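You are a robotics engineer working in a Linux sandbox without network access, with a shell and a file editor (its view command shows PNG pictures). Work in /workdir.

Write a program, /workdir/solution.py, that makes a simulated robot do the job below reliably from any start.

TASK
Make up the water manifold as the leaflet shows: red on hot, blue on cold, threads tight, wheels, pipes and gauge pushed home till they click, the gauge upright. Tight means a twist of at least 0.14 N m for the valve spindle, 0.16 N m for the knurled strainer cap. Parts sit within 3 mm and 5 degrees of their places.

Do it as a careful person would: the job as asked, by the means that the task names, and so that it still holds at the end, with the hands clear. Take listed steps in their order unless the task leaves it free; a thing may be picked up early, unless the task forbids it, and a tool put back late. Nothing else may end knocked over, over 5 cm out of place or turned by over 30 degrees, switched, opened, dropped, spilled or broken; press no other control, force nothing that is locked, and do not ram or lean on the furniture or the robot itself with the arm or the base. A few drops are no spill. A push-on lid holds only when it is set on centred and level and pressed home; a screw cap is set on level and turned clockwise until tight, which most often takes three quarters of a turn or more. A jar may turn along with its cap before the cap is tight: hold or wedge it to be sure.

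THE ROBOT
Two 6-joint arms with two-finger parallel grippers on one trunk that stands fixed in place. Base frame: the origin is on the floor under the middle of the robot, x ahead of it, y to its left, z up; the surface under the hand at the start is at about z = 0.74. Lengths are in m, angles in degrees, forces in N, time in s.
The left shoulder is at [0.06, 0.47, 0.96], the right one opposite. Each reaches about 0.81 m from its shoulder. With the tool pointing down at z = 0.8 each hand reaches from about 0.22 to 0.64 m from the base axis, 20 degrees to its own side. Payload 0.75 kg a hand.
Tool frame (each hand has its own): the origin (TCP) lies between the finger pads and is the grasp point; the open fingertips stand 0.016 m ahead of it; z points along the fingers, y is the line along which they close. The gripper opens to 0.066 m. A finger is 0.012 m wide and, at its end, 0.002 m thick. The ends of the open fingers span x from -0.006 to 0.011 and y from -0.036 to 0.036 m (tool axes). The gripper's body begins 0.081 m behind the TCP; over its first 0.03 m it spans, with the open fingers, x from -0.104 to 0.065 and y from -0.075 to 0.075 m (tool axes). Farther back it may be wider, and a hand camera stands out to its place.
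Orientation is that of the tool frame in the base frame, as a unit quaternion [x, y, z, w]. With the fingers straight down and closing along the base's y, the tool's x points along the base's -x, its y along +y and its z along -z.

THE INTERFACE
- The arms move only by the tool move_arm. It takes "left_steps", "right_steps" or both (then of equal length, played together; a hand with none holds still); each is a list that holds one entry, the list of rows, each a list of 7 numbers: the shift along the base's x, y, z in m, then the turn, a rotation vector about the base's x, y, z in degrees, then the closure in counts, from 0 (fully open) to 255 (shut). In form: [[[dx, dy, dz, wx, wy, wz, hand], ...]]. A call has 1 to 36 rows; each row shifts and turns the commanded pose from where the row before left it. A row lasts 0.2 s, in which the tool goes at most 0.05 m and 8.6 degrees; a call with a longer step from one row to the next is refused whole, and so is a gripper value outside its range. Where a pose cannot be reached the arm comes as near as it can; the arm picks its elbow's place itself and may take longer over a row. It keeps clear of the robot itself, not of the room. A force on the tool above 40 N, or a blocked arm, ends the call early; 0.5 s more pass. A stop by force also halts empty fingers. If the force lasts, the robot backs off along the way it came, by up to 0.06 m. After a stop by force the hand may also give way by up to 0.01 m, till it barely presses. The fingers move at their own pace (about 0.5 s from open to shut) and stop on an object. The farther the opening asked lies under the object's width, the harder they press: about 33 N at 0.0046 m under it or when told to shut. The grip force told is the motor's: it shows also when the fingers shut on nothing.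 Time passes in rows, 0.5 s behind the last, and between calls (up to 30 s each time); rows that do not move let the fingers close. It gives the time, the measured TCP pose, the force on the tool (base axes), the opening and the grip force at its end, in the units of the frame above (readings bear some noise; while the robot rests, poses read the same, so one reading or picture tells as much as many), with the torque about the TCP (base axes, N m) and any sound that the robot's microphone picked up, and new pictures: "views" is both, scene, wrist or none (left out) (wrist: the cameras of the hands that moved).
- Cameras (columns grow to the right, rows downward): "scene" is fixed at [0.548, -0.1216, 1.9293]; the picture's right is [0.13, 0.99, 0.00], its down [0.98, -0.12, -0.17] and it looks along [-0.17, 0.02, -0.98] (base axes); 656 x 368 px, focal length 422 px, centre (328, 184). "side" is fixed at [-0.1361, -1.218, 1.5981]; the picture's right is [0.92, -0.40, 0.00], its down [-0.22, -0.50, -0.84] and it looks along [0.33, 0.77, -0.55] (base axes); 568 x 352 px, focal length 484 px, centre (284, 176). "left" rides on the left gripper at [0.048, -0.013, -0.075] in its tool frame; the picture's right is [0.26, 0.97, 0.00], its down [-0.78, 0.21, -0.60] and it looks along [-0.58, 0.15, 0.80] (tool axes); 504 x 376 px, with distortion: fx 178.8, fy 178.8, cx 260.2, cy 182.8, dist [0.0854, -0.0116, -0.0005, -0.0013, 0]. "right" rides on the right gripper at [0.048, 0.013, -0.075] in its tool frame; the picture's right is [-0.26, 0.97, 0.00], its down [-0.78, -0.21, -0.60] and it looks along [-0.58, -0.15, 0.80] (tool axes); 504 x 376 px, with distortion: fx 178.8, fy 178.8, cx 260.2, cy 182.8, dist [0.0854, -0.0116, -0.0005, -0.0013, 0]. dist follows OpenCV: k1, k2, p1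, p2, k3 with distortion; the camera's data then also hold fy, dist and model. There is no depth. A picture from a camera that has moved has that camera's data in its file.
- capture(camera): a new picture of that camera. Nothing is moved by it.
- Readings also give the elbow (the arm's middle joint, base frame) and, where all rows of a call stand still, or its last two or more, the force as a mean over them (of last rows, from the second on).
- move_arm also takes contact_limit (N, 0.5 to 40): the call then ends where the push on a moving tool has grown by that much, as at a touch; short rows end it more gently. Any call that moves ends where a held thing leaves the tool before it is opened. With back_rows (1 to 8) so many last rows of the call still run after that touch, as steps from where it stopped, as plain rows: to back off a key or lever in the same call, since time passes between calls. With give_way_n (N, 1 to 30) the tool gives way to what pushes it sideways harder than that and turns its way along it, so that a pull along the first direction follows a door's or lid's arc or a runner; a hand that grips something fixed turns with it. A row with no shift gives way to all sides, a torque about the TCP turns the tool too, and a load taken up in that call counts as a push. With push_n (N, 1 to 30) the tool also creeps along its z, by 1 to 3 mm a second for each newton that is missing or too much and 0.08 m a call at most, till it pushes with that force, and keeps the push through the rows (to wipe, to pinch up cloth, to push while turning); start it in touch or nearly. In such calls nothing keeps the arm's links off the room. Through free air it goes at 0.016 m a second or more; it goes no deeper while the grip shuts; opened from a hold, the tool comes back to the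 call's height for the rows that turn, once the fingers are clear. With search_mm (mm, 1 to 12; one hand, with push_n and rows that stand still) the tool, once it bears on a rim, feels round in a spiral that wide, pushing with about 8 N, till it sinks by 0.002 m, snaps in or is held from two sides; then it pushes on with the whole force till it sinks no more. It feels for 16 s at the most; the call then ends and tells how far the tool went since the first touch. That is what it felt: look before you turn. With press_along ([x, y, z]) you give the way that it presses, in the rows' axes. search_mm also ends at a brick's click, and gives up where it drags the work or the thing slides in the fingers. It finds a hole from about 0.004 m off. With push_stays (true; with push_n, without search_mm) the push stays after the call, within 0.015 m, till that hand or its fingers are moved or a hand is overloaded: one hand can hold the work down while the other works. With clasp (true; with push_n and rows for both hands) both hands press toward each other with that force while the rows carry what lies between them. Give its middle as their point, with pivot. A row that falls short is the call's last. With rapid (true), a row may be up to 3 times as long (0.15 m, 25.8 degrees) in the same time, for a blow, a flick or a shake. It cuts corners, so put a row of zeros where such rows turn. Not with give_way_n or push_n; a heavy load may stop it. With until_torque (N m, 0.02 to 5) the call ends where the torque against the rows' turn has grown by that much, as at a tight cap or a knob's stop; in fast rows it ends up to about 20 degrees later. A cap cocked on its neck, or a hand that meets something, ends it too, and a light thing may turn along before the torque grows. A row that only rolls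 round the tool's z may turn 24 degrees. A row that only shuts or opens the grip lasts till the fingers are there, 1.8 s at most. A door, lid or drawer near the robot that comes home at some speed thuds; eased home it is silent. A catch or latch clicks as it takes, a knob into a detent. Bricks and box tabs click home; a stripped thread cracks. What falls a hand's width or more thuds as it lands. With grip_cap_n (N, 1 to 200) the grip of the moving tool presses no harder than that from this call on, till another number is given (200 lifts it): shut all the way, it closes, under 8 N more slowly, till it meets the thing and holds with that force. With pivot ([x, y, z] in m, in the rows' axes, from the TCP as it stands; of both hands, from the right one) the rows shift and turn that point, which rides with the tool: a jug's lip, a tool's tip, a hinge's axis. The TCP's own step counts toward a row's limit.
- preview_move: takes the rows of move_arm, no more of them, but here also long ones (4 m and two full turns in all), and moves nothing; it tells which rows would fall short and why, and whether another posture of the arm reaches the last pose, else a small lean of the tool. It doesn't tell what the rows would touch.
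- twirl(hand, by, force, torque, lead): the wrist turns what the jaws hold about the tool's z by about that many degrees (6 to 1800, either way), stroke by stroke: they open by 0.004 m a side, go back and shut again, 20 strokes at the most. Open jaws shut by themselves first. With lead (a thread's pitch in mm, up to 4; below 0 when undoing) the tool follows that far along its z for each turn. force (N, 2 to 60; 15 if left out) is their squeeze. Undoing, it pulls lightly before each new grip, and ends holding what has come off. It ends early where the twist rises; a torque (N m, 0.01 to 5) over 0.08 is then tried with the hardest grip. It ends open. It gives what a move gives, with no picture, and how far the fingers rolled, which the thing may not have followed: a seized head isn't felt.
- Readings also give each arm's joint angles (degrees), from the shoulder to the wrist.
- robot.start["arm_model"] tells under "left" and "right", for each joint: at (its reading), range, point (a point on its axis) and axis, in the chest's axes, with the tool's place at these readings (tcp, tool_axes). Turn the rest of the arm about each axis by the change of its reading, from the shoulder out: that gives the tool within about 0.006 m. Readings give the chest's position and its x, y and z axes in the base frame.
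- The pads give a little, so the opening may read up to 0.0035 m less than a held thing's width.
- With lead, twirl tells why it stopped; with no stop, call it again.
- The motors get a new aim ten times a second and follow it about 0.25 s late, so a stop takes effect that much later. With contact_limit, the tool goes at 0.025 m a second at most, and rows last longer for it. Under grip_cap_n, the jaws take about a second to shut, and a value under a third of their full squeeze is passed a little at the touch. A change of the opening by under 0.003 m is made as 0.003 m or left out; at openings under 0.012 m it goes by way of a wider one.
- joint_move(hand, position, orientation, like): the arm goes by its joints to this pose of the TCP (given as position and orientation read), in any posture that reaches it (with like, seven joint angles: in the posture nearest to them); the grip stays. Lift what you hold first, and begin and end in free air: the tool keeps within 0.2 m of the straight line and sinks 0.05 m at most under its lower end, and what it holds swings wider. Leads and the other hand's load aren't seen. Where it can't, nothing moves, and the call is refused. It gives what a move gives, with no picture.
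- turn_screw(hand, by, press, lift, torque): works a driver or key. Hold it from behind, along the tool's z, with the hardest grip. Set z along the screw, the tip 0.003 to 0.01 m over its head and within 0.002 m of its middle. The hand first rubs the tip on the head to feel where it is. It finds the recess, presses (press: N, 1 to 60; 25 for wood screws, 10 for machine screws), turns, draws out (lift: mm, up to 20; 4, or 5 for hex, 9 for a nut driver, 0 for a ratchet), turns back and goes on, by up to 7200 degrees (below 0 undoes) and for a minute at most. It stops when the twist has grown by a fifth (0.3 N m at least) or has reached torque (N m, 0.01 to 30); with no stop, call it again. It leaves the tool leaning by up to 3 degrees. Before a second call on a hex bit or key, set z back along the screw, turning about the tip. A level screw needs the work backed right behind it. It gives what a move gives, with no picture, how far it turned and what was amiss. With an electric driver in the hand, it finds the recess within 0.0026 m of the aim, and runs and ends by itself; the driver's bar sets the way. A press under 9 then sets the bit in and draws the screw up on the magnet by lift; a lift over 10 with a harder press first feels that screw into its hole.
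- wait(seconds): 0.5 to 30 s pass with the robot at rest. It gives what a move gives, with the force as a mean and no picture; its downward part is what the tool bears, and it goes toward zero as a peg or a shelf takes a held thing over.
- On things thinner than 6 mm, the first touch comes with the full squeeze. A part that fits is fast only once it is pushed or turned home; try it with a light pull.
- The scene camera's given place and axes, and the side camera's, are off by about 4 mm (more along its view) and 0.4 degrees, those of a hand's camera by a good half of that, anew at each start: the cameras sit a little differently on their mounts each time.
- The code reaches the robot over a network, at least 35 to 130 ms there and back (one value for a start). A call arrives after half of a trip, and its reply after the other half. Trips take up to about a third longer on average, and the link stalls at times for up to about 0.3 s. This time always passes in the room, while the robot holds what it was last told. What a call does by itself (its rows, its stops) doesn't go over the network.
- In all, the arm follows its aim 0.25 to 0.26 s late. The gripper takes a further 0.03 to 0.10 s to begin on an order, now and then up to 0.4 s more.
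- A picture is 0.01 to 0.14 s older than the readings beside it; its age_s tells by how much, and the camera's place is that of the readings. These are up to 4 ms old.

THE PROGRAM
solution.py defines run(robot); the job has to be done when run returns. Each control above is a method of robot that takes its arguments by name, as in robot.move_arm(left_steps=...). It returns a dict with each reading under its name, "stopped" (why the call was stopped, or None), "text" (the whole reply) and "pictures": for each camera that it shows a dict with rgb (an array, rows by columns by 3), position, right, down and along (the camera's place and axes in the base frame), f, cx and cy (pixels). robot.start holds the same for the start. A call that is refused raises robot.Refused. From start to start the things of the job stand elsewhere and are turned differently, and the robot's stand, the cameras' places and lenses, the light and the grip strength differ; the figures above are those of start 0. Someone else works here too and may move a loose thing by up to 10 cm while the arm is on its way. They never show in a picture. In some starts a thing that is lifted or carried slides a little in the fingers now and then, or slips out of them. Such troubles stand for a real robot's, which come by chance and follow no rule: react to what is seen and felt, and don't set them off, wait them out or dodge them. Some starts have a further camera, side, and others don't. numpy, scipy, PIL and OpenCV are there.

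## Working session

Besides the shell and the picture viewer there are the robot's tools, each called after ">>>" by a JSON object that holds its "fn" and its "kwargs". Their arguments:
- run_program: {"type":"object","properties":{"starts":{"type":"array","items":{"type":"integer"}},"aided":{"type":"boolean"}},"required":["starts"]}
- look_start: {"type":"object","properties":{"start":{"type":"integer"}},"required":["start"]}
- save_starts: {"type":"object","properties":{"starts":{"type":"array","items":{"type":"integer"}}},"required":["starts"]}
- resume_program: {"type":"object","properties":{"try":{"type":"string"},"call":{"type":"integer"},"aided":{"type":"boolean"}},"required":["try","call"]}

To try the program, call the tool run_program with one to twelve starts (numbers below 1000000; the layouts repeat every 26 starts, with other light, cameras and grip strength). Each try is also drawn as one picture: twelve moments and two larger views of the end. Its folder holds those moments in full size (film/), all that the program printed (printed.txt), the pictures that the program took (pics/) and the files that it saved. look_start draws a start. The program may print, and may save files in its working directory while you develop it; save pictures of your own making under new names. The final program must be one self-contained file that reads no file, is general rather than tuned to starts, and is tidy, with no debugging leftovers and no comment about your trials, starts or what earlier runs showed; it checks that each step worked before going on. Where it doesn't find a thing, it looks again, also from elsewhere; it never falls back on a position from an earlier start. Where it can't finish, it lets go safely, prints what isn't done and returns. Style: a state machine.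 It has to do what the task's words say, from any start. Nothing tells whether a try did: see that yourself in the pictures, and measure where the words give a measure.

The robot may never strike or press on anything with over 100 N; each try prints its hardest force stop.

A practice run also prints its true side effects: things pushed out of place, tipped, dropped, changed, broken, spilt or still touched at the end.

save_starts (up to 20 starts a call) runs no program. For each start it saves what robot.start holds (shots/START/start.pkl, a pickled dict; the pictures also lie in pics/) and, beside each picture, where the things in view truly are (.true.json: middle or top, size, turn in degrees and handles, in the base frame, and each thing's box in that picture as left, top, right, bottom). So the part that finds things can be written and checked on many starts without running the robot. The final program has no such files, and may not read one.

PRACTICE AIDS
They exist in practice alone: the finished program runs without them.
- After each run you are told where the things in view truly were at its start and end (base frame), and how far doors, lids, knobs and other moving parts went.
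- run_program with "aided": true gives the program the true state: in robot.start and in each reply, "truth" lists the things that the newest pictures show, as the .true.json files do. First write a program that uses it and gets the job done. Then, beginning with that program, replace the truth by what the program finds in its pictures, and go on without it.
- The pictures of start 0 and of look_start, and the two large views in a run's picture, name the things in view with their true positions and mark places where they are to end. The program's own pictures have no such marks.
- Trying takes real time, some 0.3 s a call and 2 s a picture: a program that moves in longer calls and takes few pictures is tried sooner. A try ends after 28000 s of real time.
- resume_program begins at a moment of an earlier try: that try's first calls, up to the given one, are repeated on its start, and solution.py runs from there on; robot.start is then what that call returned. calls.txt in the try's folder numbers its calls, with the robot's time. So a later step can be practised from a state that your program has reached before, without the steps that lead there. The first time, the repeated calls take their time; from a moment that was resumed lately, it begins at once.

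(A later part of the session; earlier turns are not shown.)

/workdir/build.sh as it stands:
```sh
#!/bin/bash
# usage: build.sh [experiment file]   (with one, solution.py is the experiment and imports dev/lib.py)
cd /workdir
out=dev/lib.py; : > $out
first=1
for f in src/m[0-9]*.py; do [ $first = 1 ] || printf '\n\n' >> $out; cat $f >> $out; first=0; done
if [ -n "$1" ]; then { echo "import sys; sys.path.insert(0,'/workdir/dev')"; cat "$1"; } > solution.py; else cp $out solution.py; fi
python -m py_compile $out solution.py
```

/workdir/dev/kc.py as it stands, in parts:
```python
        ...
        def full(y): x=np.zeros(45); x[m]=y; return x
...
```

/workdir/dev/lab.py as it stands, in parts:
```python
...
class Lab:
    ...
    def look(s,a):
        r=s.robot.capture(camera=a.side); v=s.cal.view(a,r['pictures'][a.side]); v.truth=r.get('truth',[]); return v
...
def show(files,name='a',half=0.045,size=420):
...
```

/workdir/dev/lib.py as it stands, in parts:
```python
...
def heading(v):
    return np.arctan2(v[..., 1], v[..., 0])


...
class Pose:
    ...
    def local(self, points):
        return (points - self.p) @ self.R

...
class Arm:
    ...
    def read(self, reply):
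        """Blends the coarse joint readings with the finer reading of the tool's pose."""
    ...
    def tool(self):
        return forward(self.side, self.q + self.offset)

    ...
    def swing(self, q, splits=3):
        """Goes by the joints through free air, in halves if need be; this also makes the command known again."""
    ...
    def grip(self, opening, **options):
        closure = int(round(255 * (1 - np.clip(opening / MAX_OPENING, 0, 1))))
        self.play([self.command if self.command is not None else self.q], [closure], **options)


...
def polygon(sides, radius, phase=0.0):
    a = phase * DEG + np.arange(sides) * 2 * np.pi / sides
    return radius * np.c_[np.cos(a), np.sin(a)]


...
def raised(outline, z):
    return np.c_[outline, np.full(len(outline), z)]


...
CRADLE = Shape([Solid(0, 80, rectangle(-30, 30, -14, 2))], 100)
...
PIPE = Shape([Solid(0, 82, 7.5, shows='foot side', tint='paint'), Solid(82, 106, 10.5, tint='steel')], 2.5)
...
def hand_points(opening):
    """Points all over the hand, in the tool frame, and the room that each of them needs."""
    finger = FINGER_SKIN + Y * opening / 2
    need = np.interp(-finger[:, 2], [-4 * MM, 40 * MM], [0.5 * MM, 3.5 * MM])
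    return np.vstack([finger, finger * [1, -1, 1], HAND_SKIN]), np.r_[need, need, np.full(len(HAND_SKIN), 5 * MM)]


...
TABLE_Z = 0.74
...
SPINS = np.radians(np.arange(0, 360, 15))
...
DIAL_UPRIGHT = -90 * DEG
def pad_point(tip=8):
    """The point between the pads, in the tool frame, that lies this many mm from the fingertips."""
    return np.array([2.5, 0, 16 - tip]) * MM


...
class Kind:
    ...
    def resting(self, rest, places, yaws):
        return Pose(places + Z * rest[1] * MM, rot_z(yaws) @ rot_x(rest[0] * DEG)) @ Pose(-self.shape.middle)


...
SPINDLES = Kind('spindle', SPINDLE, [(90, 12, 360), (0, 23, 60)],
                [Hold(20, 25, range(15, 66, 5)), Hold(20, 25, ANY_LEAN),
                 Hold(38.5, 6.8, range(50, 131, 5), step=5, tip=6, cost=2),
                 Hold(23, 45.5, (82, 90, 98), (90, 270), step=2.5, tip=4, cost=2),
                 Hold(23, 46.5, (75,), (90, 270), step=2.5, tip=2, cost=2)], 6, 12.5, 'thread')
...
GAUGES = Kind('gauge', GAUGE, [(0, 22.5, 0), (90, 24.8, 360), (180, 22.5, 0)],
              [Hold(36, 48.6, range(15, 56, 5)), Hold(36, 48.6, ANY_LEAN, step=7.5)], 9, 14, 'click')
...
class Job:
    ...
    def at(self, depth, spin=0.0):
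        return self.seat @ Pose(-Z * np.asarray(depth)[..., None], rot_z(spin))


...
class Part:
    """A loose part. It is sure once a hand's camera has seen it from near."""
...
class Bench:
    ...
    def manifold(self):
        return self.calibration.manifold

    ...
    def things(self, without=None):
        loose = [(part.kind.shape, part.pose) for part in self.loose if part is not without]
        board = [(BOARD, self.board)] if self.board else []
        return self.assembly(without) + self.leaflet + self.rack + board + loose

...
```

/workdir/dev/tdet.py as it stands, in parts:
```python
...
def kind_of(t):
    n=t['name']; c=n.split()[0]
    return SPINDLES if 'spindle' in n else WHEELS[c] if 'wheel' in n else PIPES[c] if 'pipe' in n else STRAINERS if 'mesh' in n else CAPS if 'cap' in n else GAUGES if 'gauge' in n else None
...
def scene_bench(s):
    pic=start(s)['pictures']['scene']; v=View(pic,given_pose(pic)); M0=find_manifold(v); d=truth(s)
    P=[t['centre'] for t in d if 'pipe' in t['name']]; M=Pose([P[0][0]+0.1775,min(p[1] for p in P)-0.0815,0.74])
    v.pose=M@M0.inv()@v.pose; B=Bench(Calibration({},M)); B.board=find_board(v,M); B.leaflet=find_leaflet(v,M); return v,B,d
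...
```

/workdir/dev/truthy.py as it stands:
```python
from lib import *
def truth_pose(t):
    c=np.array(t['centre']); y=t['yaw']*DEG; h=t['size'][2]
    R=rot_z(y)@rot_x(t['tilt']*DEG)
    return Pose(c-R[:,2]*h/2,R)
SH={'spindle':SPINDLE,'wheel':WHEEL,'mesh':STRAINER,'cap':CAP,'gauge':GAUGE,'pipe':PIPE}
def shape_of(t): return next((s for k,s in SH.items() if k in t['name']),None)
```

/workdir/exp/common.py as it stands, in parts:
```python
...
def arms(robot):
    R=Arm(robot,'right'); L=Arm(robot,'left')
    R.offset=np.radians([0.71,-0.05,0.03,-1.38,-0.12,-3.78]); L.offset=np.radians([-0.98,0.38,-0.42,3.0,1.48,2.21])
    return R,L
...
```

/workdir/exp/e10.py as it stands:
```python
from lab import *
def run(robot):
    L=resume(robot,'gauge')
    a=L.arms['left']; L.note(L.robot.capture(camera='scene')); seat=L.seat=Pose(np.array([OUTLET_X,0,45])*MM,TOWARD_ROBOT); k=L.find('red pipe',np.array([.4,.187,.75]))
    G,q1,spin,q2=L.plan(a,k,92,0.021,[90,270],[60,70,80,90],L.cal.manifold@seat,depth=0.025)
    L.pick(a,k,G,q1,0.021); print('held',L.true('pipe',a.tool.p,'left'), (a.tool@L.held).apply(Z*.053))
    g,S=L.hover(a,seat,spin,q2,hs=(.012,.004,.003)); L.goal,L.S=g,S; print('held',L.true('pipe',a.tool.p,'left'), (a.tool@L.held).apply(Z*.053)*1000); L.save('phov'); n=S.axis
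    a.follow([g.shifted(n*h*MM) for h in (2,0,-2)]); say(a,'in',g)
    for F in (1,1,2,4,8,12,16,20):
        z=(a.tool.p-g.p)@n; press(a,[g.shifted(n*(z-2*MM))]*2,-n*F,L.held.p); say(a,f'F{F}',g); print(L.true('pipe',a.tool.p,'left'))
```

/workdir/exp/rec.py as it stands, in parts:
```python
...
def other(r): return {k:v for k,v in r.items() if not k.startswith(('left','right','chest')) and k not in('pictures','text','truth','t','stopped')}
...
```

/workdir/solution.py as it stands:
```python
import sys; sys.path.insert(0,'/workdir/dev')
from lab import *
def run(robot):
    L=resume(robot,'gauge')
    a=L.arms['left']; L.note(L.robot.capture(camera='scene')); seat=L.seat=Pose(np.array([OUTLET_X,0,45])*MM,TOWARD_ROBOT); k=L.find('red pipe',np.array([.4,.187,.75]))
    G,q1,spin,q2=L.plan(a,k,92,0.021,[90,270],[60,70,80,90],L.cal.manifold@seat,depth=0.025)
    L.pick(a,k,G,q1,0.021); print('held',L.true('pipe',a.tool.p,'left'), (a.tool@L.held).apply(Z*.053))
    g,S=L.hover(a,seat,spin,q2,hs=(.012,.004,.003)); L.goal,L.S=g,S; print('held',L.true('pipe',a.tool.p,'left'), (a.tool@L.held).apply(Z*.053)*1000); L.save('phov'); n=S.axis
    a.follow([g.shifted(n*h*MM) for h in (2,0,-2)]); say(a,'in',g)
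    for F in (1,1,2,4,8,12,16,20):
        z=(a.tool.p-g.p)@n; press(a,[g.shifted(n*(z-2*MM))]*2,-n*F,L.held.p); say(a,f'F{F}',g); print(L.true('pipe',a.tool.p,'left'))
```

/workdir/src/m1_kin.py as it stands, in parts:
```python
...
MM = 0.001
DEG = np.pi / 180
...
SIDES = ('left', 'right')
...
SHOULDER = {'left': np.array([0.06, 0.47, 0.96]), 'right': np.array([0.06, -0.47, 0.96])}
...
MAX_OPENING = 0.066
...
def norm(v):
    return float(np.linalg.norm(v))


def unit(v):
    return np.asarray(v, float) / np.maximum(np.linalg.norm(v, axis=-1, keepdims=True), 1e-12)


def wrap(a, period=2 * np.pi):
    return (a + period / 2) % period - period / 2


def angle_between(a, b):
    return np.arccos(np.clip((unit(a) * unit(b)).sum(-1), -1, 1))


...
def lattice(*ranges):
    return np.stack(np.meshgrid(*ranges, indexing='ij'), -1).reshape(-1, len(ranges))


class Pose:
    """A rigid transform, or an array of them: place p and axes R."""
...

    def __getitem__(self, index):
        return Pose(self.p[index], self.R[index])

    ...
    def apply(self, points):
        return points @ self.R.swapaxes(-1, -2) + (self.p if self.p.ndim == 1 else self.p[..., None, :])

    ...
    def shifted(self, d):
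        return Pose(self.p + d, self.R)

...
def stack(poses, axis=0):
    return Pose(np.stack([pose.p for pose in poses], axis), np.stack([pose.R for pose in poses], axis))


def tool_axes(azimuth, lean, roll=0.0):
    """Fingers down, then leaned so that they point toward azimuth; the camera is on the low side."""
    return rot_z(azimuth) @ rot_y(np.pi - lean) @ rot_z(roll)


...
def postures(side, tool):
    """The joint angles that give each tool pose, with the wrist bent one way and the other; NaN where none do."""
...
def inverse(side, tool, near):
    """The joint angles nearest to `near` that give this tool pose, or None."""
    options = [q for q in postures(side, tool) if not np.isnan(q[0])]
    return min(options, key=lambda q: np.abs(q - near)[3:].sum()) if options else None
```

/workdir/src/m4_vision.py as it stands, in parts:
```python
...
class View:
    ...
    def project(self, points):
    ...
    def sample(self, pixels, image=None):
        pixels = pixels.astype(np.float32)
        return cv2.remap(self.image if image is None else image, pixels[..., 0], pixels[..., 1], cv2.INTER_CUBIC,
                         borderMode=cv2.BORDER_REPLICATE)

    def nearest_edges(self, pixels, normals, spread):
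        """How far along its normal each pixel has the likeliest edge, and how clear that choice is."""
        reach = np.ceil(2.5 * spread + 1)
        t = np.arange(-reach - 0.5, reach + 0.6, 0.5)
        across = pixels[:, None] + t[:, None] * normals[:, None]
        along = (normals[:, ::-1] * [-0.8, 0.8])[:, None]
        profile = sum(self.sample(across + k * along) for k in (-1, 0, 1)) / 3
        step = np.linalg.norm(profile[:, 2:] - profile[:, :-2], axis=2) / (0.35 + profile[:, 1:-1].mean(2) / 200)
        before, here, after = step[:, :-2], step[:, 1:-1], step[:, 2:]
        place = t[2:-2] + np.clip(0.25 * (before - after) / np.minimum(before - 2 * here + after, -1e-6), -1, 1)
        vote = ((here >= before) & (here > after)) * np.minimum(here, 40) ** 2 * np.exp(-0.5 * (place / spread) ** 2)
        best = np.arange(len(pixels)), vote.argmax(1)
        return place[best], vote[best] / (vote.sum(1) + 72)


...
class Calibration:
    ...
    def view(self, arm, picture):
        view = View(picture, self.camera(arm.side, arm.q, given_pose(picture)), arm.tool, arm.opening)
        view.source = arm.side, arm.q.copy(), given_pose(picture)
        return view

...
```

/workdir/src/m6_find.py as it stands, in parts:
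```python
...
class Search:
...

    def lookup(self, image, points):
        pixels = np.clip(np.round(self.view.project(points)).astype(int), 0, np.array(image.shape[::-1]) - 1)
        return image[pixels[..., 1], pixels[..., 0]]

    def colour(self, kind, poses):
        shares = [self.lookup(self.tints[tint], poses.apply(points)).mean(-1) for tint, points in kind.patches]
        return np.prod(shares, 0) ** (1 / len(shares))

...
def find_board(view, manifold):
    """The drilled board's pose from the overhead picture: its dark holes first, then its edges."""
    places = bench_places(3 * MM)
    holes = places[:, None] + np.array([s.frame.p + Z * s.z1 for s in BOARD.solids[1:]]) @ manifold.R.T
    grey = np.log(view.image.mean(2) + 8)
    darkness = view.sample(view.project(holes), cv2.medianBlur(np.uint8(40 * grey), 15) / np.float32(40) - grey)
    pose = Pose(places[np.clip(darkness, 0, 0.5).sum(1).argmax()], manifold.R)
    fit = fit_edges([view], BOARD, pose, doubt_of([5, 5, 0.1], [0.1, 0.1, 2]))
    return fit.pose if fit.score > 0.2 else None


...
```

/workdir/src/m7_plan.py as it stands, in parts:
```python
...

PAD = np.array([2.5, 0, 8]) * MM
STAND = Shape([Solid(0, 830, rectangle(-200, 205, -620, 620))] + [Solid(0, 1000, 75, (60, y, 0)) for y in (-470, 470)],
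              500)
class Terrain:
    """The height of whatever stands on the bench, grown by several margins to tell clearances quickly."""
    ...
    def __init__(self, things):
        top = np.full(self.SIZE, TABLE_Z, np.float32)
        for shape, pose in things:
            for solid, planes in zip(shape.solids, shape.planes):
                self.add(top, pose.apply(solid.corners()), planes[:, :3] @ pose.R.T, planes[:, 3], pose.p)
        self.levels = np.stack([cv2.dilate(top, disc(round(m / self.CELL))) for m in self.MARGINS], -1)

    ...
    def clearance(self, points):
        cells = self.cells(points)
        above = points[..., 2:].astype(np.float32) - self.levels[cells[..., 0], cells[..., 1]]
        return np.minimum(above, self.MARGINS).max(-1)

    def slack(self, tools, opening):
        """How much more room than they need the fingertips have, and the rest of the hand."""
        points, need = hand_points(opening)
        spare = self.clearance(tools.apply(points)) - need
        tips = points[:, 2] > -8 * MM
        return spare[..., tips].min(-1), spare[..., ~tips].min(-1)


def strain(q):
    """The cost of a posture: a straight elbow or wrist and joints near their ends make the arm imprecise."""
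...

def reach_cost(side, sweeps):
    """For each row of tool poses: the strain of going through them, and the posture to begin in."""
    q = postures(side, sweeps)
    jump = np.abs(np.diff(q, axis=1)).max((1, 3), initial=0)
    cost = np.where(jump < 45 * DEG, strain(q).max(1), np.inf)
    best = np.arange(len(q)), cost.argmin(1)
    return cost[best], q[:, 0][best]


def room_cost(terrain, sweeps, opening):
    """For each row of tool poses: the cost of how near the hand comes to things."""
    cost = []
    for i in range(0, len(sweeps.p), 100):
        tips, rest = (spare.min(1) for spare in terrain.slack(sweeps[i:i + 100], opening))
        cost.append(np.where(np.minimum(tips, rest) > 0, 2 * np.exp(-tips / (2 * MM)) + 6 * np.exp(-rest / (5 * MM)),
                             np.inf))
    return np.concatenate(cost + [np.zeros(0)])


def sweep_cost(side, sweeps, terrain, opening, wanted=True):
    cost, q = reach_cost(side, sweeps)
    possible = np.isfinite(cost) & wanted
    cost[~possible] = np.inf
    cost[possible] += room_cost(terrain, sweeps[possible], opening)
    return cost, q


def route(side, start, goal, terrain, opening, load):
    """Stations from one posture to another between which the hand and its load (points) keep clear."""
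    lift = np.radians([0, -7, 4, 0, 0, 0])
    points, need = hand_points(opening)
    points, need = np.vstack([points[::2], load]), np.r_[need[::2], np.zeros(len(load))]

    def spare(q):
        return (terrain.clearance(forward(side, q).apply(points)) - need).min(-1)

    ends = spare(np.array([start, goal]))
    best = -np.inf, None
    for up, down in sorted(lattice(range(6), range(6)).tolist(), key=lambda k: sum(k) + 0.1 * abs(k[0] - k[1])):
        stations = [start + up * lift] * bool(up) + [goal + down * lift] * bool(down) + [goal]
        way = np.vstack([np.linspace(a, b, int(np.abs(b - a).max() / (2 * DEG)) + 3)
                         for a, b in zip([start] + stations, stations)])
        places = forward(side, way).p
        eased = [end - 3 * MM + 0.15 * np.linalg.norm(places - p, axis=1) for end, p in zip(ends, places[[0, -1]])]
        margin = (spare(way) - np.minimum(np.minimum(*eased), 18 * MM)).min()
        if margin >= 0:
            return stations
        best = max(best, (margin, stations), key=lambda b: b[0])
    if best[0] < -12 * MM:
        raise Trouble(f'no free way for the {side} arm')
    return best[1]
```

```bash
cd /workdir; python - <<'E'
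s=open('src/m6_find.py').read()
a=s.index('    def lookup(self'); b=s.index('    def colour(self')
s=s[:a]+s[b:]
s=s.replace('self.lookup(','self.view.lookup(')
s=s.replace('''    grey = np.log(view.image.mean(2) + 8)
    darkness = view.sample(view.project(holes), cv2.medianBlur(np.uint8(40 * grey), 15) / np.float32(40) - grey)
''','''    grey = cv2.blur(cv2.cvtColor(view.rgb, cv2.COLOR_RGB2GRAY), (3, 3))
    darkness = view.lookup(1 - grey / (cv2.medianBlur(grey, 15) + 1.0), holes)
''').replace("np.clip(darkness, 0, 0.5)","np.clip(darkness, 0, 0.4)")
open('src/m6_find.py','w').write(s)
s=open('src/m4_vision.py').read()
s=s.replace('''    def nearest_edges(self''','''    def lookup(self, image, points):
        """The image's values at the pixels where the points show."""
        pixels = np.clip(np.round(self.project(points)).astype(int), 0, np.array(image.shape[::-1]) - 1)
        return image[pixels[..., 1], pixels[..., 0]]

    def nearest_edges(self''')
open('src/m4_vision.py','w').write(s)
E
./build.sh exp/e10.py; cd dev; python tdet.py
```

```text
0 0.2 2.7 board [-130. -516.] leaf (-4, '0.48 0.16') worst ['0.51spi', '0.53red', '0.55gau'] false 6 ['0.52gau', '0.42gau', '0.41gau', '0.40red'] miss ['trainer']
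1 0.3 4.8 board [-128. -512.] leaf (2, '0.52 0.17') worst ['0.34spi', '0.37spi', '0.51spi'] false 7 ['0.56gau', '0.48gau', '0.42gau', '0.40str'] miss ['spindle']
2 0.2 6.0 board [-131. -515.] leaf (3, '0.54 0.16') worst ['0.38spi', '0.58spi', '0.71blu'] false 6 ['0.69gau', '0.52gau', '0.47gau', '0.43gau'] miss ['trainer', 'spindle', 'spindle']
3 0.2 3.8 board [-131. -516.] leaf (-1, '0.55 0.08') worst ['0.39spi', '0.51red', '0.60spi'] false 11 ['0.77str', '0.54gau', '0.53gau', '0.52str'] miss ['spindle', 'spindle']
4 0.2 6.1 board [-130. -515.] leaf (13, '0.51 0.16') worst ['0.54spi', '0.58red', '0.60spi'] false 9 ['0.54gau', '0.42gau', '0.40gau', '0.39spi'] miss ['spindle', 'spindle']
5 0.2 3.5 board [-131. -515.] leaf (1, '0.56 0.13') worst ['0.36spi', '0.54spi', '0.57str'] false 6 ['0.38blu', '0.33gau', '0.33red', '0.29str'] miss []
6 0.3 2.5 board [-130. -514.] leaf (-10, '0.48 0.14') worst ['0.63spi', '0.65spi', '0.67gau'] false 10 ['0.46gau', '0.45gau', '0.43spi', '0.39blu'] miss ['spindle']
7 0.3 4.0 board [-131. -516.] leaf (-5, '0.53 0.16') worst ['0.36spi', '0.37spi', '0.61gau'] false 7 ['0.52gau', '0.48gau', '0.45red', '0.41str'] miss []
8 0.2 3.6 board [-131. -518.] leaf (-8, '0.48 0.11') worst ['0.42spi', '0.62red', '0.67spi'] false 5 ['0.46gau', '0.46gau', '0.43gau', '0.39gau'] miss ['spindle']
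9 0.2 4.0 board [-130. -515.] leaf (-4, '0.51 0.11') worst ['0.56spi', '0.61red', '0.62gau'] false 7 ['0.46gau', '0.45str', '0.44red', '0.43gau'] miss ['trainer', 'spindle']
10 0.3 4.4 board [-131. -513.] leaf (-1, '0.53 0.18') worst ['0.58spi', '0.59blu', '0.60spi'] false 12 ['0.46gau', '0.46gau', '0.45gau', '0.45gau'] miss ['spindle', 'e gauge']
11 0.2 5.1 board [-130. -514.] leaf (-4, '0.55 0.13') worst ['0.61spi', '0.62spi', '0.65str'] false 5 ['0.59str', '0.49gau', '0.41gau', '0.41gau'] miss ['spindle']
12 0.3 5.7 board [-131. -516.] leaf (-15, '0.54 0.14') worst ['0.27spi', '0.50red', '0.52spi'] false 6 ['0.55red', '0.48gau', '0.45gau', '0.31red'] miss ['ndwheel']
13 0.3 3.9 board [-129. -513.] leaf (-8, '0.50 0.13') worst ['0.58spi', '0.60spi', '0.61blu'] false 6 ['0.41gau', '0.41gau', '0.36gau', '0.34str'] miss ['trainer']
14 0.3 5.9 board [-130. -512.] leaf (-10, '0.53 0.14') worst ['0.65red', '0.67blu', '0.67red'] false 5 ['0.58gau', '0.45gau', '0.43gau', '0.37blu'] miss ['trainer', 'spindle', 'spindle', 'spindle', 'spindle', 'ndwheel']
15 0.2 2.6 board [-131. -516.] leaf (2, '0.52 0.15') worst ['0.44spi', '0.58spi', '0.59str'] false 7 ['0.44gau', '0.43gau', '0.40gau', '0.38gau'] miss []
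16 0.2 6.3 board [ 31. 274.] leaf (-3, '0.54 0.16') worst ['0.43spi', '0.45spi', '0.53spi'] false 12 ['0.68cap', '0.63str', '0.61str', '0.57gau'] miss ['trainer', 'spindle', 'ner cap', 'e gauge']
17 0.2 3.6 board [-130. -514.] leaf (-1, '0.56 0.17') worst ['0.44spi', '0.58spi', '0.58spi'] false 5 ['0.48gau', '0.38gau', '0.34str', '0.29blu'] miss []
18 0.2 5.6 board [-131. -516.] leaf (-1, '0.48 0.18') worst ['0.36spi', '0.38spi', '0.52spi'] false 7 ['0.49gau', '0.44gau', '0.43blu', '0.40gau'] miss ['e gauge']
19 0.2 6.5 board [-121.  218.] leaf (2, '0.55 0.17') worst ['0.37spi', '0.44spi', '0.65red'] false 9 ['0.69blu', '0.67red', '0.65cap', '0.51gau'] miss ['trainer', 'spindle', 'pe tail', 'spindle', 'pe tail', 'ner cap']
20 0.2 4.4 board [-130. -514.] leaf (4, '0.51 0.12') worst ['0.25red', '0.62spi', '0.65spi'] false 9 ['0.60red', '0.45gau', '0.44red', '0.39gau'] miss ['pe tail', 'ndwheel']
21 0.2 3.7 board [-130. -514.] leaf (3, '0.52 0.15') worst ['0.62spi', '0.63gau', '0.63spi'] false 7 ['0.46gau', '0.44gau', '0.35red', '0.30spi'] miss ['trainer', 'spindle', 'spindle']
22 0.3 5.9 board [-130. -514.] leaf (2, '0.51 0.11') worst ['0.45spi', '0.46spi', '0.64str'] false 8 ['0.59red', '0.45gau', '0.41gau', '0.36gau'] miss ['spindle', 'pe tail', 'spindle']
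23 0.2 3.3 board [-130. -514.] leaf (-1, '0.50 0.10') worst ['0.60spi', '0.63spi', '0.64gau'] false 7 ['0.54str', '0.49gau', '0.49gau', '0.44gau'] miss ['spindle', 'ndwheel']
24 0.3 4.2 board [-130. -515.] leaf (-9, '0.53 0.13') worst ['0.40spi', '0.43spi', '0.45spi'] false 9 ['0.45gau', '0.38str', '0.36gau', '0.35red'] miss ['spindle']
25 0.2 4.0 board [-130. -514.] leaf (-5, '0.52 0.15') worst ['0.59spi', '0.63spi', '0.65spi'] false 5 ['0.54gau', '0.50gau', '0.47gau', '0.35str'] miss []
```

```bash
cd /workdir; python - <<'E'
s=open('src/m7_plan.py').read()
s=s.replace("PAD = np.array([2.5, 0, 8]) * MM\n","HAND_CAMERA = np.array([48, 0, -75]) * MM\nCLEAR_SIGHT = unit([-0.3, 0, 1])\nSTAGE = np.array([0.34, 0, TABLE_Z])\n")
s=s.replace("for shape, pose in things:\n            for solid","for shape, pose in things + [(STAND, Pose())]:\n            for solid")
a=s.index('def reach_cost'); b=s.index('def route(')
s=s[:a]+'''def reach_cost(side, sweeps):
    """For each row of tool poses: the strain of going through them, and the posture to begin in."""
    q = postures(side, sweeps)
    jump = np.abs(np.diff(q, axis=-3)).max((-3, -1), initial=0)
    cost = np.where(jump < 45 * DEG, strain(q).max(-2), np.inf)
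    return cost.min(-1), np.where(cost[..., :1] <= cost[..., 1:], q[..., 0, 0, :], q[..., 0, 1, :])


def room_cost(terrain, sweeps, opening):
    """For each row of tool poses: the cost of how near the hand comes to things."""
    cost = []
    for i in range(0, len(sweeps.p), 100):
        tips, rest = (np.maximum(spare.min(1), 0) for spare in terrain.slack(sweeps[i:i + 100], opening))
        cost.append(np.where(tips * rest > 0, 2 * np.exp(-tips / (2 * MM)) + 6 * np.exp(-rest / (5 * MM)), np.inf))
    return np.concatenate(cost + [np.zeros(0)])


def sweep_cost(side, sweeps, terrain, opening):
    cost, q = reach_cost(side, sweeps)
    possible = np.isfinite(cost)
    cost[possible] += room_cost(terrain, sweeps[possible], opening)
    return cost, q


def slant_cost(tools):
    """The cost of a hand that leans far, or has one finger lower than the other."""
    lean, tilt = angle_between(tools.axis, -Z) / DEG, np.arcsin(np.minimum(np.abs(tools.R[..., 2, 1]), 1)) / DEG
    return np.where((lean < 72) & (tilt < 51), (np.maximum(lean - 35, 0) / 20) ** 2 + (tilt / 25) ** 2, np.inf)


def way_back(tools):
    """The way up that keeps a gripped thing midway between the fingers."""
    across = tools.R[..., 1]
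    return unit(Z - across * across[..., 2:])


def approach(tools, heights=(0.06, 0.025, 0)):
    return stack([tools.shifted(way_back(tools) * height) for height in heights], tools.p.ndim - 1)


def widened(width, margin):
    return min(width + margin, MAX_OPENING)


class Choice:
    """A planned use of one arm: its cost, the posture to begin in, and what else belongs to it."""

    def __init__(self, cost=np.inf, side=None, q=None, **details):
        self.cost, self.side, self.q = float(cost), side, q
        self.__dict__.update(details)

    def __bool__(self):
        return bool(np.isfinite(self.cost))


def cheapest(choices):
    return min(choices, key=lambda choice: choice.cost, default=Choice())


def pick_costs(side, kind, pose, terrain, count=None):
    """For each of a kind's grips on a part at this pose: the cost, the posture and the opening to come in with."""
    tools, widths = pose @ kind.grasps[:count], kind.widths[:count]
    cost, q = reach_cost(side, approach(tools))
    cost += slant_cost(tools) + kind.costs[:count]
    room, openings = np.full(len(cost), np.inf), np.zeros(len(cost))
    for width in np.unique(widths):
        for margin, extra in ((18 * MM, 0), (9 * MM, 2)):
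            k = np.flatnonzero((widths == width) & np.isfinite(cost) & (room > 2 + extra))
            tried = room_cost(terrain, approach(tools[k], (0.025, 0)), widened(width, margin)) + extra
            openings[k[tried < room[k]]] = widened(width, margin)
            room[k] = np.minimum(room[k], tried)
    return cost + room, q, openings


def seating_costs(side, job, manifold, terrain, grasps):
    """For each grip and each spin of the part: the cost of taking it into its seat, and the posture above it."""
    kind = job.kind
    depths = np.array([-0.03, 0, kind.home if kind.fixing == 'click' else kind.entry + 2 * MM])
    sweeps = manifold @ job.at(depths, SPINS[:, None]) @ grasps[:, None, None]
    flat = Pose(sweeps.p.reshape(-1, 3, 3), sweeps.R.reshape(-1, 3, 3, 3))
    cost, q = sweep_cost(side, flat, terrain, widened(kind.hold.width, 12 * MM))
    return (cost + slant_cost(flat[:, 0])).reshape(-1, len(SPINS)), q.reshape(-1, len(SPINS), 6)


def spin_costs(kind):
    askew = np.abs(wrap(SPINS - DIAL_UPRIGHT))
    return (2 * (askew > 0.01) + askew) * (kind is GAUGES)


def fitting_costs(side, job, manifold, terrain):
    """The cost of fitting the part with each of the grips that serve for that."""
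    n = len(SPINS)
    table = seating_costs(side, job, manifold, terrain, job.kind.hold.grasps[::n])[0]
    return 1.5 * (table[:, (np.arange(n)[:, None] + np.arange(n)) % n] + spin_costs(job.kind)).min(2).ravel()


def plan_direct(kind, pose, terrain, fitting):
    """The best grip that takes a part from this pose into its seat."""
    choices = []
    for side in SIDES:
        cost, q, openings = pick_costs(side, kind, pose, terrain, len(fitting[side]))
        k = (cost + fitting[side]).argmin()
        choices.append(Choice(cost[k] + fitting[side][k], side, q[k], grip=k, opening=openings[k], direct=True))
    return cheapest(choices)


def staging_poses(kind, terrain, fitting, tumbled):
    """Ways to lay a part on a free spot within both arms' reach, and the cost of fitting it from there."""
    spots = STAGE + lattice(np.arange(-0.04, 0.1, 0.02), np.arange(-0.24, 0.25, 0.02), [0])
    size = np.linalg.norm(kind.shape.corners - kind.shape.middle, axis=1).max()
    rings = np.arange(0, size + 0.05, 0.01)
    around = spots[:, None, None] + np.array([raised(polygon(32, r), 2 * MM) for r in rings])
    free = np.minimum.accumulate(terrain.clearance(around).min(2) > 1 * MM, axis=1).sum(1) - len(rings)
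    rank, chosen = np.linalg.norm(spots - STAGE, axis=1) - 0.08 * free, []
    for _ in range(6):
        chosen.append(spots[rank.argmin()])
        rank[np.linalg.norm(spots - chosen[-1], axis=1) < 0.05] += 0.2
    rests = kind.rests if tumbled else kind.rests[:1]
    poses = [kind.resting(rest, np.repeat(chosen, len(SPINS), 0), np.tile(SPINS, len(chosen))) for rest in rests]
    poses = Pose(np.vstack([pose.p for pose in poses]), np.vstack([pose.R for pose in poses]))
    onward = np.full(len(poses.p), 40.0)
    for side in SIDES:
        grips = np.flatnonzero(np.isfinite(fitting[side]))
        tools = poses[:, None] @ kind.grasps[grips]
        cost = reach_cost(side, tools[:, :, None])[0] + slant_cost(tools) + kind.costs[grips] + fitting[side][grips]
        onward = np.minimum(onward, cost.min(1, initial=np.inf))
    return poses, onward + np.tile(np.repeat(0.2 * np.arange(len(chosen)), len(SPINS)), len(rests))


def plan_laying(side, kind, grasp, width, terrain, fitting, staging):
    """The best pose to lay a held part in."""
    poses, onward = staging
    tools = poses.shifted(Z * 1.5 * MM) @ grasp
    cost, q = sweep_cost(side, approach(tools, (0.05, 0)), terrain, widened(width, 12 * MM))
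    cost += slant_cost(tools)
    order = [k for k in np.argsort(cost + onward)[:5] if np.isfinite(cost[k])]
    return cheapest(Choice(cost[k] + min(40, plan_direct(kind, poses[k], terrain, fitting).cost), side, q[k],
                           pose=poses[k]) for k in order)


def is_tumbled(kind, pose):
    return abs(angle_between(pose.axis, Z) / DEG - kind.rests[0][0]) > 30


def plan_relay(kind, pose, terrain, fitting):
    """The best grip that takes a part from this pose to one from which it can be fitted."""
    staging = poses, onward = staging_poses(kind, terrain, fitting, is_tumbled(kind, pose))
    rough = []
    for side in SIDES:
        cost, q, openings = pick_costs(side, kind, pose, terrain)
        for k in np.argsort(cost)[:min(60, np.isfinite(cost).sum())]:
            tools = poses @ kind.grasps[k]
            laying = (reach_cost(side, tools[:, None])[0] + slant_cost(tools) + onward).min()
            rough.append(Choice(cost[k] + laying, side, q[k], grip=k, opening=openings[k], direct=False, pick=cost[k]))
    best = sorted(filter(None, rough), key=lambda choice: choice.cost)[:3]
    for choice in best:
        grasp, width = kind.grasps[choice.grip], kind.widths[choice.grip]
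        choice.cost = 3 + choice.pick + plan_laying(choice.side, kind, grasp, width, terrain, fitting, staging).cost
    return cheapest(best)


def plan_fetch(bench, job, fitting):
    """Which loose part to take for the job, and how: straight to its seat, or first to a better place."""
    parts = [(part, Terrain(bench.things(part))) for part in bench.loose if part.kind is job.kind]
    choices = []
    for planner in (plan_direct, plan_relay):
        if cheapest(choices).cost > 9:
            for part, terrain in parts:
                choices.append(planner(job.kind, part.pose, terrain, fitting))
                choices[-1].part = part
    return cheapest(choices)


def stroke_tools(centre, azimuths, lean, roll):
    axes = tool_axes(azimuths, lean, roll)
    return Pose(centre - axes @ pad_point(), axes)


def plan_strokes(centre, width, terrain, spans):
    """The best arc for turning what stands upright at the centre; spans are clockwise, in degrees."""
    lean, roll, start = np.radians(lattice(range(0, 61, 5), (0, 180), range(0, 360, 10))).T
    choices = []
    for side in SIDES:
        for span in spans:
            along = np.radians(np.linspace(0, span, int(abs(span) / 20) + 2))
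            arcs = stroke_tools(centre, start[:, None] - along, lean[:, None], roll[:, None])
            for margin, extra in ((20 * MM, 0), (13 * MM, 2)):
                cost, q = sweep_cost(side, arcs, terrain, widened(width, margin))
                cost += extra + 2 * (lean / (45 * DEG)) ** 2 + 0.3 * roll + 3 * (1 - span / spans[0])
                k = cost.argmin()
                choices.append(Choice(cost[k], side, q[k], lean=lean[k], roll=roll[k], start=start[k],
                                      span=span * DEG, opening=widened(width, margin)))
    return cheapest(choices)


def aimed(targets, axes, distances):
    """Tool poses whose camera sees the targets just past the fingertips."""
    return Pose(targets - (axes @ (HAND_CAMERA + distances[:, None] * CLEAR_SIGHT)[..., None])[..., 0], axes)


def plan_view(target, slant, terrain, active, used=()):
    """A posture that shows the target from near, at about this slant from above, and not from a used place."""
    tries = lattice(np.radians(range(0, 360, 15)), np.radians([5, 20, 35, 50, 62]), np.radians([0, 90, 180, 270]),
                    [0.15, 0.18, 0.22])
    tools = aimed(target, tool_axes(*tries.T[:3]), tries[:, 3])
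    eyes = tools.apply(HAND_CAMERA[None])[:, 0]
    sight = target + unit(eyes - target)[:, None] * np.arange(0.03, 0.14, 0.005)[:, None]
    taste = ((angle_between(eyes - target, Z) / DEG - slant) / 15) ** 2 + 25 * tries[:, 3]
    taste += 6 * np.exp(-np.maximum(terrain.clearance(sight).min(1), -10 * MM) / (8 * MM))
    for eye in used:
        taste += 8 * np.exp(-(np.linalg.norm(eyes - eye, axis=1) / 0.08) ** 2)
    choices = []
    for side in SIDES:
        cost, q = reach_cost(side, tools[:, None])
        near = np.argsort(cost + taste)[:200]
        cost = (cost + taste)[near] + room_cost(terrain, tools[near, None].shifted(-Z * 0.015), MAX_OPENING)
        choices.append(Choice(cost.min() + 1.5 * (side != active), side, q[near[cost.argmin()]]))
    return cheapest(choices)


def calibration_postures(side, manifold, terrain, count):
    """Postures as unlike each other as can be that all show the manifold; the first is the plainest."""
    tries = lattice(np.arange(-330, 1, 55) * MM, np.radians(range(-80, 81, 20)), np.radians([10, 25, 40, 55]),
                    np.radians(range(-120, 181, 60)), [0.17, 0.21])
    tools = aimed(manifold.apply(tries[:, :1] * Y + Z * 0.06), tool_axes(*tries.T[1:4]), tries[:, 4])
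    cost, q = reach_cost(side, tools[:, None])
    safe = (cost < 3) & (tools.p[:, 2] > TABLE_Z + 0.125) & (tools.p[:, 0] < manifold.p[0] + 0.02)
    safe[safe] = np.isfinite(room_cost(terrain, tools[safe, None].shifted(-Z * 0.035), MAX_OPENING))
    tries, q, cost = tries[safe], q[safe], cost[safe]
    oddness = 10 * np.abs(tries[:, 0] + 0.165) + np.abs(tries[:, 3]) - 10 * tries[:, 4] + cost + np.abs(q[:, 3])
    chosen = [oddness.argmin()]
    while len(chosen) < count:
        apart = np.linalg.norm((q[:, None] - q[chosen]) * [2, 2, 2, 1, 1.5, 0.5], axis=2).min(1)
        chosen.append((apart - 0.1 * cost).argmax())
    return list(q[chosen])


def parking(side):
    return inverse(side, Pose([0.22, 1.1 * SHOULDER[side][1], 1.03], tool_axes(0, 10 * DEG)), np.zeros(6))


'''+s[b:]
open('src/m7_plan.py','w').write(s)
s=open('src/m1_kin.py').read()
s=s.replace('''    def __getitem__(self, index):
''','''    def __bool__(self):
        return True

    def __getitem__(self, index):
''') if False else s
open('src/m1_kin.py','w').write(s)
E
./build.sh exp/e10.py; cat > dev/tplan.py <<'E'
from tdet import *
import sys
def true_bench(s):
    v,B,d=scene_bench(s); M=B.manifold; B.board=M@Pose([-.130,-.515,0])
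    B.loose=[Part(kind_of(t),truth_pose(t),1,True) for t in d if kind_of(t)]
    B.rack=[(CRADLE,Pose(p.pose.p*[1,1,0]+Z*.754,p.pose.R)) for p in B.loose if p.kind.shape is PIPE]
    return B
def sim(s):
    B=true_bench(s); out=[]; t0=time.time(); worst=0
    for job in B.jobs:
        T=Terrain(B.things()); fitting={k:fitting_costs(k,job,B.manifold,T) for k in SIDES}; txt=job.kind.name.split()[-1][:2]+':'
        for _ in range(3):
            c=plan_fetch(B,job,fitting)
            if not c: txt+='NONE'+str([min(f) for f in fitting.values()]); break
            txt+='%s%s%.0f'%(c.side[0].upper(),'' if c.direct else '~',c.cost if c.direct else c.pick)
            if c.direct: B.loose.remove(c.part); break
            T=Terrain(B.things(c.part)); k=job.kind
            l=plan_laying(c.side,k,k.grasps[c.grip],k.widths[c.grip],T,fitting,staging_poses(k,T,fitting,False)); c.part.pose=l.pose
        if job.kind.fixing=='thread':
            sp=job.kind is SPINDLES; P=(B.manifold@job.at(job.kind.home)).apply(Z*(.0255 if sp else .017))
            c=plan_strokes(P,0.027 if sp else 0.04,Terrain(B.things()),(180,120,60)); txt+='/%s%.0f(%.0f,%.0f)'%(c.side[0].upper(),c.cost,c.lean/DEG,c.span/DEG) if c else '/NONE'
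        job.pose=job.at(job.kind.home); out.append(txt)
    print(s,'%.0fs'%(time.time()-t0),*out,flush=True)
if __name__=='__main__':
    for s in map(int,sys.argv[1:]): sim(s)
E
cd dev; export OMP_NUM_THREADS=1 OPENBLAS_NUM_THREADS=1; (python tplan.py 0 4 6 21 & python tplan.py 10 24 25 3; wait)
```

```text
0 12s sp:R6/R4(30,60) sp:R7/L3(25,60) sp:R7/R2(20,120) sp:R~2R4/R1(0,180) wh:L1 wh:L1 wh:R1 wh:NONE[np.float64(inf), np.float64(0.2279612166525029)] st:R1 ca:R0/R0(0,180) ga:R1 pi:L2 pi:L3 pi:L5 pi:L~1R2
10 26s sp:R4/R5(40,60) sp:R~1L4/L4(30,60) sp:R~3R4/R3(25,60) sp:NONE[np.float64(inf), np.float64(0.7226587191334798)]/R3(20,60) wh:L3 wh:NONE[np.float64(0.236510560060577), np.float64(11.557297488365393)] wh:L~0R1 wh:L~0R1 st:R1 ca:R0/R0(0,180) ga:R3 pi:L2 pi:L2 pi:L4 pi:L~1R1
4 14s sp:R5/L5(40,60) sp:R4/R4(35,60) sp:R~4L5/L3(25,60) sp:R~7L4/L3(20,60) wh:L1 wh:L~0R1 wh:L1 wh:L1 st:R1 ca:R0/R1(15,120) ga:R1 pi:L2 pi:L5 pi:L1 pi:L2
24 10s sp:R5/R4(35,60) sp:R5/L4(35,60) sp:R5/R3(25,60) sp:L6/L3(25,60) wh:R1 wh:L1 wh:L~3R1 wh:NONE[np.float64(0.236510560060577), np.float64(inf)] st:R1 ca:R0/R0(0,180) ga:R0 pi:L3 pi:L2 pi:L9 pi:L2
6 21s sp:R4/R3(25,60) sp:R~1L4/L3(25,60) sp:R~2R4/R2(15,120) sp:R~3L5/L2(15,120) wh:L1 wh:L1 wh:R2 wh:L1 st:R1 ca:R0/R0(0,180) ga:R0 pi:L2 pi:L2 pi:L~1R2 pi:L3
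25 16s sp:R5/L5(40,60) sp:R~1R4/R4(35,60) sp:R~3L4/L3(25,60) sp:NONE[np.float64(0.7226587191334798), np.float64(inf)]/L3(20,60) wh:L1 wh:L~0R1 wh:L1 wh:L1 st:R1 ca:R0/R1(15,120) ga:NONE[np.float64(inf), np.float64(1.0294442770167436)] pi:L2 pi:L5 pi:L1 pi:L2
21 12s sp:L5/R4(35,60) sp:R~1L4/L3(25,60) sp:NONE[np.float64(0.7226587191334798), np.float64(inf)]/L1(5,180) sp:NONE[np.float64(0.7226587191334798), np.float64(inf)]/L1(0,180) wh:L1 wh:L1 wh:L1 wh:L1 st:R1 ca:R0/R1(5,180) ga:R1 pi:L3 pi:L4 pi:L3 pi:L5
3 19s sp:R4/L5(40,60) sp:R~1R4/R4(35,60) sp:R~1L5/L3(25,60) sp:R~3L4/L3(20,60) wh:L1 wh:L~0R1 wh:L1 wh:L1 st:R1 ca:R0/R1(15,120) ga:R3 pi:L2 pi:L5 pi:L1 pi:L2
```

```bash
cd /workdir/dev; cat > tpick.py <<'E'
from tplan import *
def best(B,p):
    T=Terrain(B.things(p)); r=[]
    for side in SIDES:
        c,q,o=pick_costs(side,p.kind,p.pose,T); k=c.argmin(); t=p.pose@p.kind.grasps[k]
        r.append((c[k],side[0],'w%.0f lean%.0f az%.0f tilt%.0f q3=%.0f q5=%.0f'%(p.kind.widths[k]*1000,angle_between(t.axis,-Z)/DEG,heading(t.axis)/DEG,np.arcsin(t.R[2,1])/DEG,q[k][2]/DEG,q[k][4]/DEG)))
    return min(r)
for s in map(int,sys.argv[1:]):
    B=true_bench(s)
    for p in B.loose:
        m=B.manifold.local(p.middle)*1000
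        if m[0]<-90 and -420<m[1] or p.kind.shape is PIPE: continue
        now=best(B,p); last=max(i for i,j in enumerate(B.jobs) if j.kind is p.kind)
        for j in B.jobs[:last]: j.pose=j.at(j.kind.home)
        later=best(B,p)
        for j in B.jobs: j.pose=None
        if later[0]>6: print(s,p.kind.name,m[:2].round(),'now %.1f'%now[0],*now[1:],'| later %.1f'%later[0],flush=True)
E
export OMP_NUM_THREADS=1 OPENBLAS_NUM_THREADS=1; (python tpick.py $(seq 0 2 25) & python tpick.py $(seq 1 2 25); wait) | sort -n
```

```text
0 blue wheel [ 94. -79.] now inf l w36 lean15 az-150 tilt0 q3=nan q5=nan | later inf
2 gauge [  79. -245.] now inf l w49 lean15 az-34 tilt0 q3=nan q5=nan | later inf
4 spindle [ -66. -127.] now 7.4 r w46 lean46 az20 tilt-6 q3=65 q5=35 | later 7.4
5 gauge [ 70. -87.] now inf l w49 lean15 az60 tilt0 q3=nan q5=nan | later inf
10 red wheel [101.  22.] now inf l w36 lean15 az-146 tilt0 q3=nan q5=nan | later inf
10 spindle [  37. -209.] now inf l w25 lean90 az-106 tilt90 q3=nan q5=nan | later inf
15 red wheel [102. -74.] now inf l w36 lean15 az-115 tilt0 q3=nan q5=nan | later inf
16 red wheel [  70. -124.] now inf l w36 lean15 az18 tilt0 q3=nan q5=nan | later inf
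18 spindle [  66. -269.] now inf l w25 lean90 az100 tilt90 q3=nan q5=nan | later inf
19 gauge [  64. -196.] now inf l w49 lean15 az88 tilt0 q3=nan q5=nan | later inf
21 spindle [  40. -220.] now inf l w25 lean90 az157 tilt90 q3=nan q5=nan | later inf
21 spindle [ 42. -64.] now inf l w25 lean90 az95 tilt90 q3=nan q5=nan | later inf
24 red wheel [  64. -160.] now inf l w36 lean15 az78 tilt0 q3=nan q5=nan | later inf
25 gauge [  80. -210.] now inf l w49 lean15 az-9 tilt0 q3=nan q5=nan | later inf
25 spindle [  72. -283.] now inf l w25 lean90 az-165 tilt90 q3=nan q5=nan | later inf
```

```bash
cd /workdir/dev; cat > thard.py <<'E'
from tplan import *
import lib
HARD=[(0,94,-79),(2,79,-245),(5,70,-87),(10,101,22),(15,102,-74),(16,70,-124),(19,64,-196),(24,64,-160),(25,80,-210),(10,37,-209),(18,66,-269),(21,40,-220),(21,42,-64),(25,72,-283)]
def explore(B,p,tilts,z,tip,q3min):
    T=Terrain(B.things(p)); c=lattice(np.radians(np.arange(-130,131,4)),np.radians(np.arange(20,73,3)),np.radians([0,180]),np.radians(tilts))
    A=tool_axes(c[:,0],c[:,1],c[:,2]+c[:,3]); tools=Pose(p.pose.apply(Z*z*MM)-A@pad_point(tip),A); pts,need=hand_points(widened(p.kind.hold.width,.009)); res=[]
    for side in SIDES:
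        q=postures(side,tools); ok=((q[...,2]>q3min*DEG)&(np.abs(q[...,4])>6*DEG)).any(1); k=np.flatnonzero(ok)
        if not len(k): continue
        sp=np.vstack([T.clearance(tools[k[i:i+200]].apply(pts))-need for i in range(0,len(k),200)]); j=sp.min(1).argmax(); w=pts[sp[j].argmin()]
        res.append((round(sp[j].min()*1000,1),side[0],(c[k[j]]/DEG).round(),'tilt %.0f q3 %.0f q5 %.0f'%(np.arcsin(A[k[j]][2,1])/DEG,np.nanmax(q[k[j],:,2])/DEG,np.nanmax(q[k[j],:,4])/DEG),(w*1000).round(),(B.manifold.local(tools[k[j]].apply(w))*1000).round()))
    return max(res,key=lambda r:r[0])
if __name__=='__main__':
  for s,x,y in HARD[:9]:
    B=true_bench(s); p=min(B.loose,key=lambda p:norm(B.manifold.local(p.middle)[:2]*1000-[x,y])); z=38 if p.kind is GAUGES else 15
    for tl in ([0],[-30,-20,-10,10,20,30]): print(s,p.kind.name[-5:],x,y,*explore(B,p,tl,z,6,22))
E
python thard.py
```

```text
0 wheel 94 -79 -3.0 r [62. 41.  0.  0.] tilt 0 q3 40 q5 37 [ 25.  54. -91.] [   7. -127.   76.]
0 wheel 94 -79 -1.5 r [ 58.  38.   0. -10.] tilt -6 q3 38 q5 39 [  25.   64. -100.] [  -7. -127.   82.]
2 gauge 79 -245 -2.3 r [54. 32.  0.  0.] tilt 0 q3 33 q5 51 [ 62.   0. -91.] [  17. -330.   92.]
2 gauge 79 -245 1.1 r [ 46.  29. 180.  30.] tilt -14 q3 33 q5 51 [-64.   0. -75.] [  -9. -288.   84.]
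5 gauge 70 -87 -1.0 l [-22.  32. 180.   0.] tilt 0 q3 37 q5 46 [-104.  -21.  -75.] [-48. -17.  54.]
5 gauge 70 -87 3.0 l [-42.  29. 180. -30.] tilt 14 q3 30 q5 52 [-64.   0. -75.] [-21. -51.  84.]
10 wheel 101 22 2.6 l [-58.  56.   0.   0.] tilt 0 q3 47 q5 29 [ 62. -28. -65.] [26. 89.  8.]
10 wheel 101 22 3.0 l [-58.  53.   0. -10.] tilt -8 q3 45 q5 30 [ 25. -75. -81.] [-7. 48. 62.]
15 wheel 102 -74 -4.2 l [-66.  44.   0.   0.] tilt 0 q3 40 q5 39 [  25.  -64. -100.] [  5. -16.  79.]
15 wheel 102 -74 -1.5 l [-66.  47.   0. -10.] tilt -7 q3 44 q5 35 [  62.  -28. -100.] [19. 17. 51.]
16 wheel 70 -124 -12.3 l [-70.  32.   0.   0.] tilt 0 q3 35 q5 51 [ 26. -44. -44.] [ 12. -94.  48.]
16 wheel 70 -124 -8.3 l [-34.  26. 180. -30.] tilt 13 q3 36 q5 50 [-27.  36. -58.] [  14. -142.   73.]
19 gauge 64 -196 0.8 l [-74.  23.   0.   0.] tilt 0 q3 29 q5 65 [ -2. -48. -36.] [  13. -196.   82.]
19 gauge 64 -196 4.5 l [-42.  20. 180. -30.] tilt 10 q3 39 q5 57 [-23.  32. -44.] [  18. -210.   86.]
24 wheel 64 -160 -34.7 r [ 46.  35. 180.   0.] tilt 0 q3 41 q5 38 [ -8. -42. -36.] [  10. -156.   47.]
24 wheel 64 -160 -23.7 r [ 38.  32. 180.  30.] tilt -15 q3 36 q5 43 [-23. -35. -44.] [  12. -146.   58.]
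25 gauge 80 -210 -7.8 r [ 18.  38. 180.   0.] tilt 0 q3 35 q5 42 [-27. -33. -58.] [   7. -200.   74.]
25 gauge 80 -210 -0.8 r [ 34.  35. 180.  30.] tilt -17 q3 33 q5 43 [-55. -10. -75.] [ -12. -227.   82.]
```

```bash
cd /workdir; cat > exp/e11.py <<'E'
import pickle
from truthy import *
from lab import Lab,Recorder
def run(robot):
    L=Lab(robot,'/workdir/dev/st_cal0.pkl'); l,r=L.arms['left'],L.arms['right']; out=[]
    for a in (l,r): a.swing(parking(a.side))
    P=np.array([.40,-.10,.90]); k=0
    for az,lean,op in ((0,0,.066),(90,0,.066),(-90,0,.066),(45,0,.066),(135,0,.066),(90,60,.066),(90,0,0),(0,0,0),(90,60,0)):
        r.grip(op); T=Pose(P+Z*.06*(lean>0),tool_axes(az*DEG,lean*DEG)); q=inverse('right',T,r.q)
        if q is None: print('no',az); continue
        r.swing(q-r.offset)
        tgt=r.tool.apply(-Z*.07)
        if k==0 or lean:
            A=tool_axes(-90*DEG,105*DEG,np.pi); A=tool_axes(-80*DEG,75*DEG,0)
            t=aimed(tgt,A[None],np.array([.27]))[0]; ql=inverse('left',t,l.q); print(ql/DEG if ql is not None else None); l.swing(ql-l.offset)
        v=L.look(l); out.append((v,r.tool,r.opening)); k+=1
    pickle.dump(out,open('/workdir/dev/hand.pkl','wb'))
E
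./build.sh exp/e11.py
```

```text
(no output)
```

>>> {"fn": "resume_program", "kwargs": {"try": "015_start0", "call": 38, "aided": true}}

```text
start 0: the program ran to its end; ended at 99 s after 32 calls; force stops 0; side effects: none; picture: runs/025_start0/film.png
truly, at the start (base frame, m): mesh strainer middle [0.333, -0.505, 0.787], turned -75.0 degrees; valve spindle middle [0.387, -0.593, 0.752], turned -112.0 degrees; red handwheel middle [0.399, 0.068, 0.751], turned 72.0 degrees; red pipe tail middle [0.337, 0.187, 0.754], turned -90.0 degrees; valve spindle middle [0.333, -0.313, 0.752], turned -141.0 degrees; red handwheel middle [0.605, 0.26, 0.751], turned -49.0 degrees; red pipe tail middle [0.337, 0.281, 0.754], turned -90.0 degrees; valve spindle middle [0.345, -0.228, 0.752], turned 23.0 degrees; blue handwheel middle [0.608, -0.023, 0.751], turned -150.0 degrees; blue pipe tail middle [0.337, 0.137, 0.754], turned -90.0 degrees; valve spindle middle [0.401, -0.144, 0.752], turned 178.0 degrees; blue handwheel middle [0.424, -0.002, 0.751], turned 32.0 degrees; blue pipe tail middle [0.337, 0.235, 0.754], turned -90.0 degrees; knurled strainer cap middle [0.433, -0.487, 0.773], turned -116.0 degrees; pressure gauge middle [0.281, -0.08, 0.763], turned 68.0 degrees
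truly, at the end (base frame, m): mesh strainer middle [0.333, -0.505, 0.787], turned -75.0 degrees; valve spindle middle [0.387, -0.593, 0.752], turned -112.0 degrees; red handwheel middle [0.399, 0.068, 0.751], turned 72.0 degrees; red pipe tail middle [0.337, 0.187, 0.754], turned -90.0 degrees; valve spindle middle [0.333, -0.313, 0.752], turned -141.0 degrees; red handwheel middle [0.605, 0.26, 0.751], turned -49.0 degrees; red pipe tail middle [0.337, 0.281, 0.754], turned -90.0 degrees; valve spindle middle [0.345, -0.228, 0.752], turned 23.0 degrees; blue handwheel middle [0.608, -0.023, 0.751], turned -150.0 degrees; blue pipe tail middle [0.337, 0.137, 0.754], turned -90.0 degrees; valve spindle middle [0.401, -0.144, 0.752], turned 178.0 degrees; blue handwheel middle [0.424, -0.002, 0.751], turned 32.0 degrees; blue pipe tail middle [0.337, 0.235, 0.754], turned -90.0 degrees; knurled strainer cap middle [0.433, -0.487, 0.773], turned -116.0 degrees; pressure gauge middle [0.281, -0.08, 0.763], turned 68.0 degrees; leaflet middle [0.776, -0.118, 0.873], turned -94.0 degrees
[ -35.9   11.3  121.3 -112.5   46.6  135.2]
[ -43.3   14.2  110.8 -111.9   38.5  128.1]
[ -43.3   14.1  110.9 -111.8   38.5  128.1]
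```

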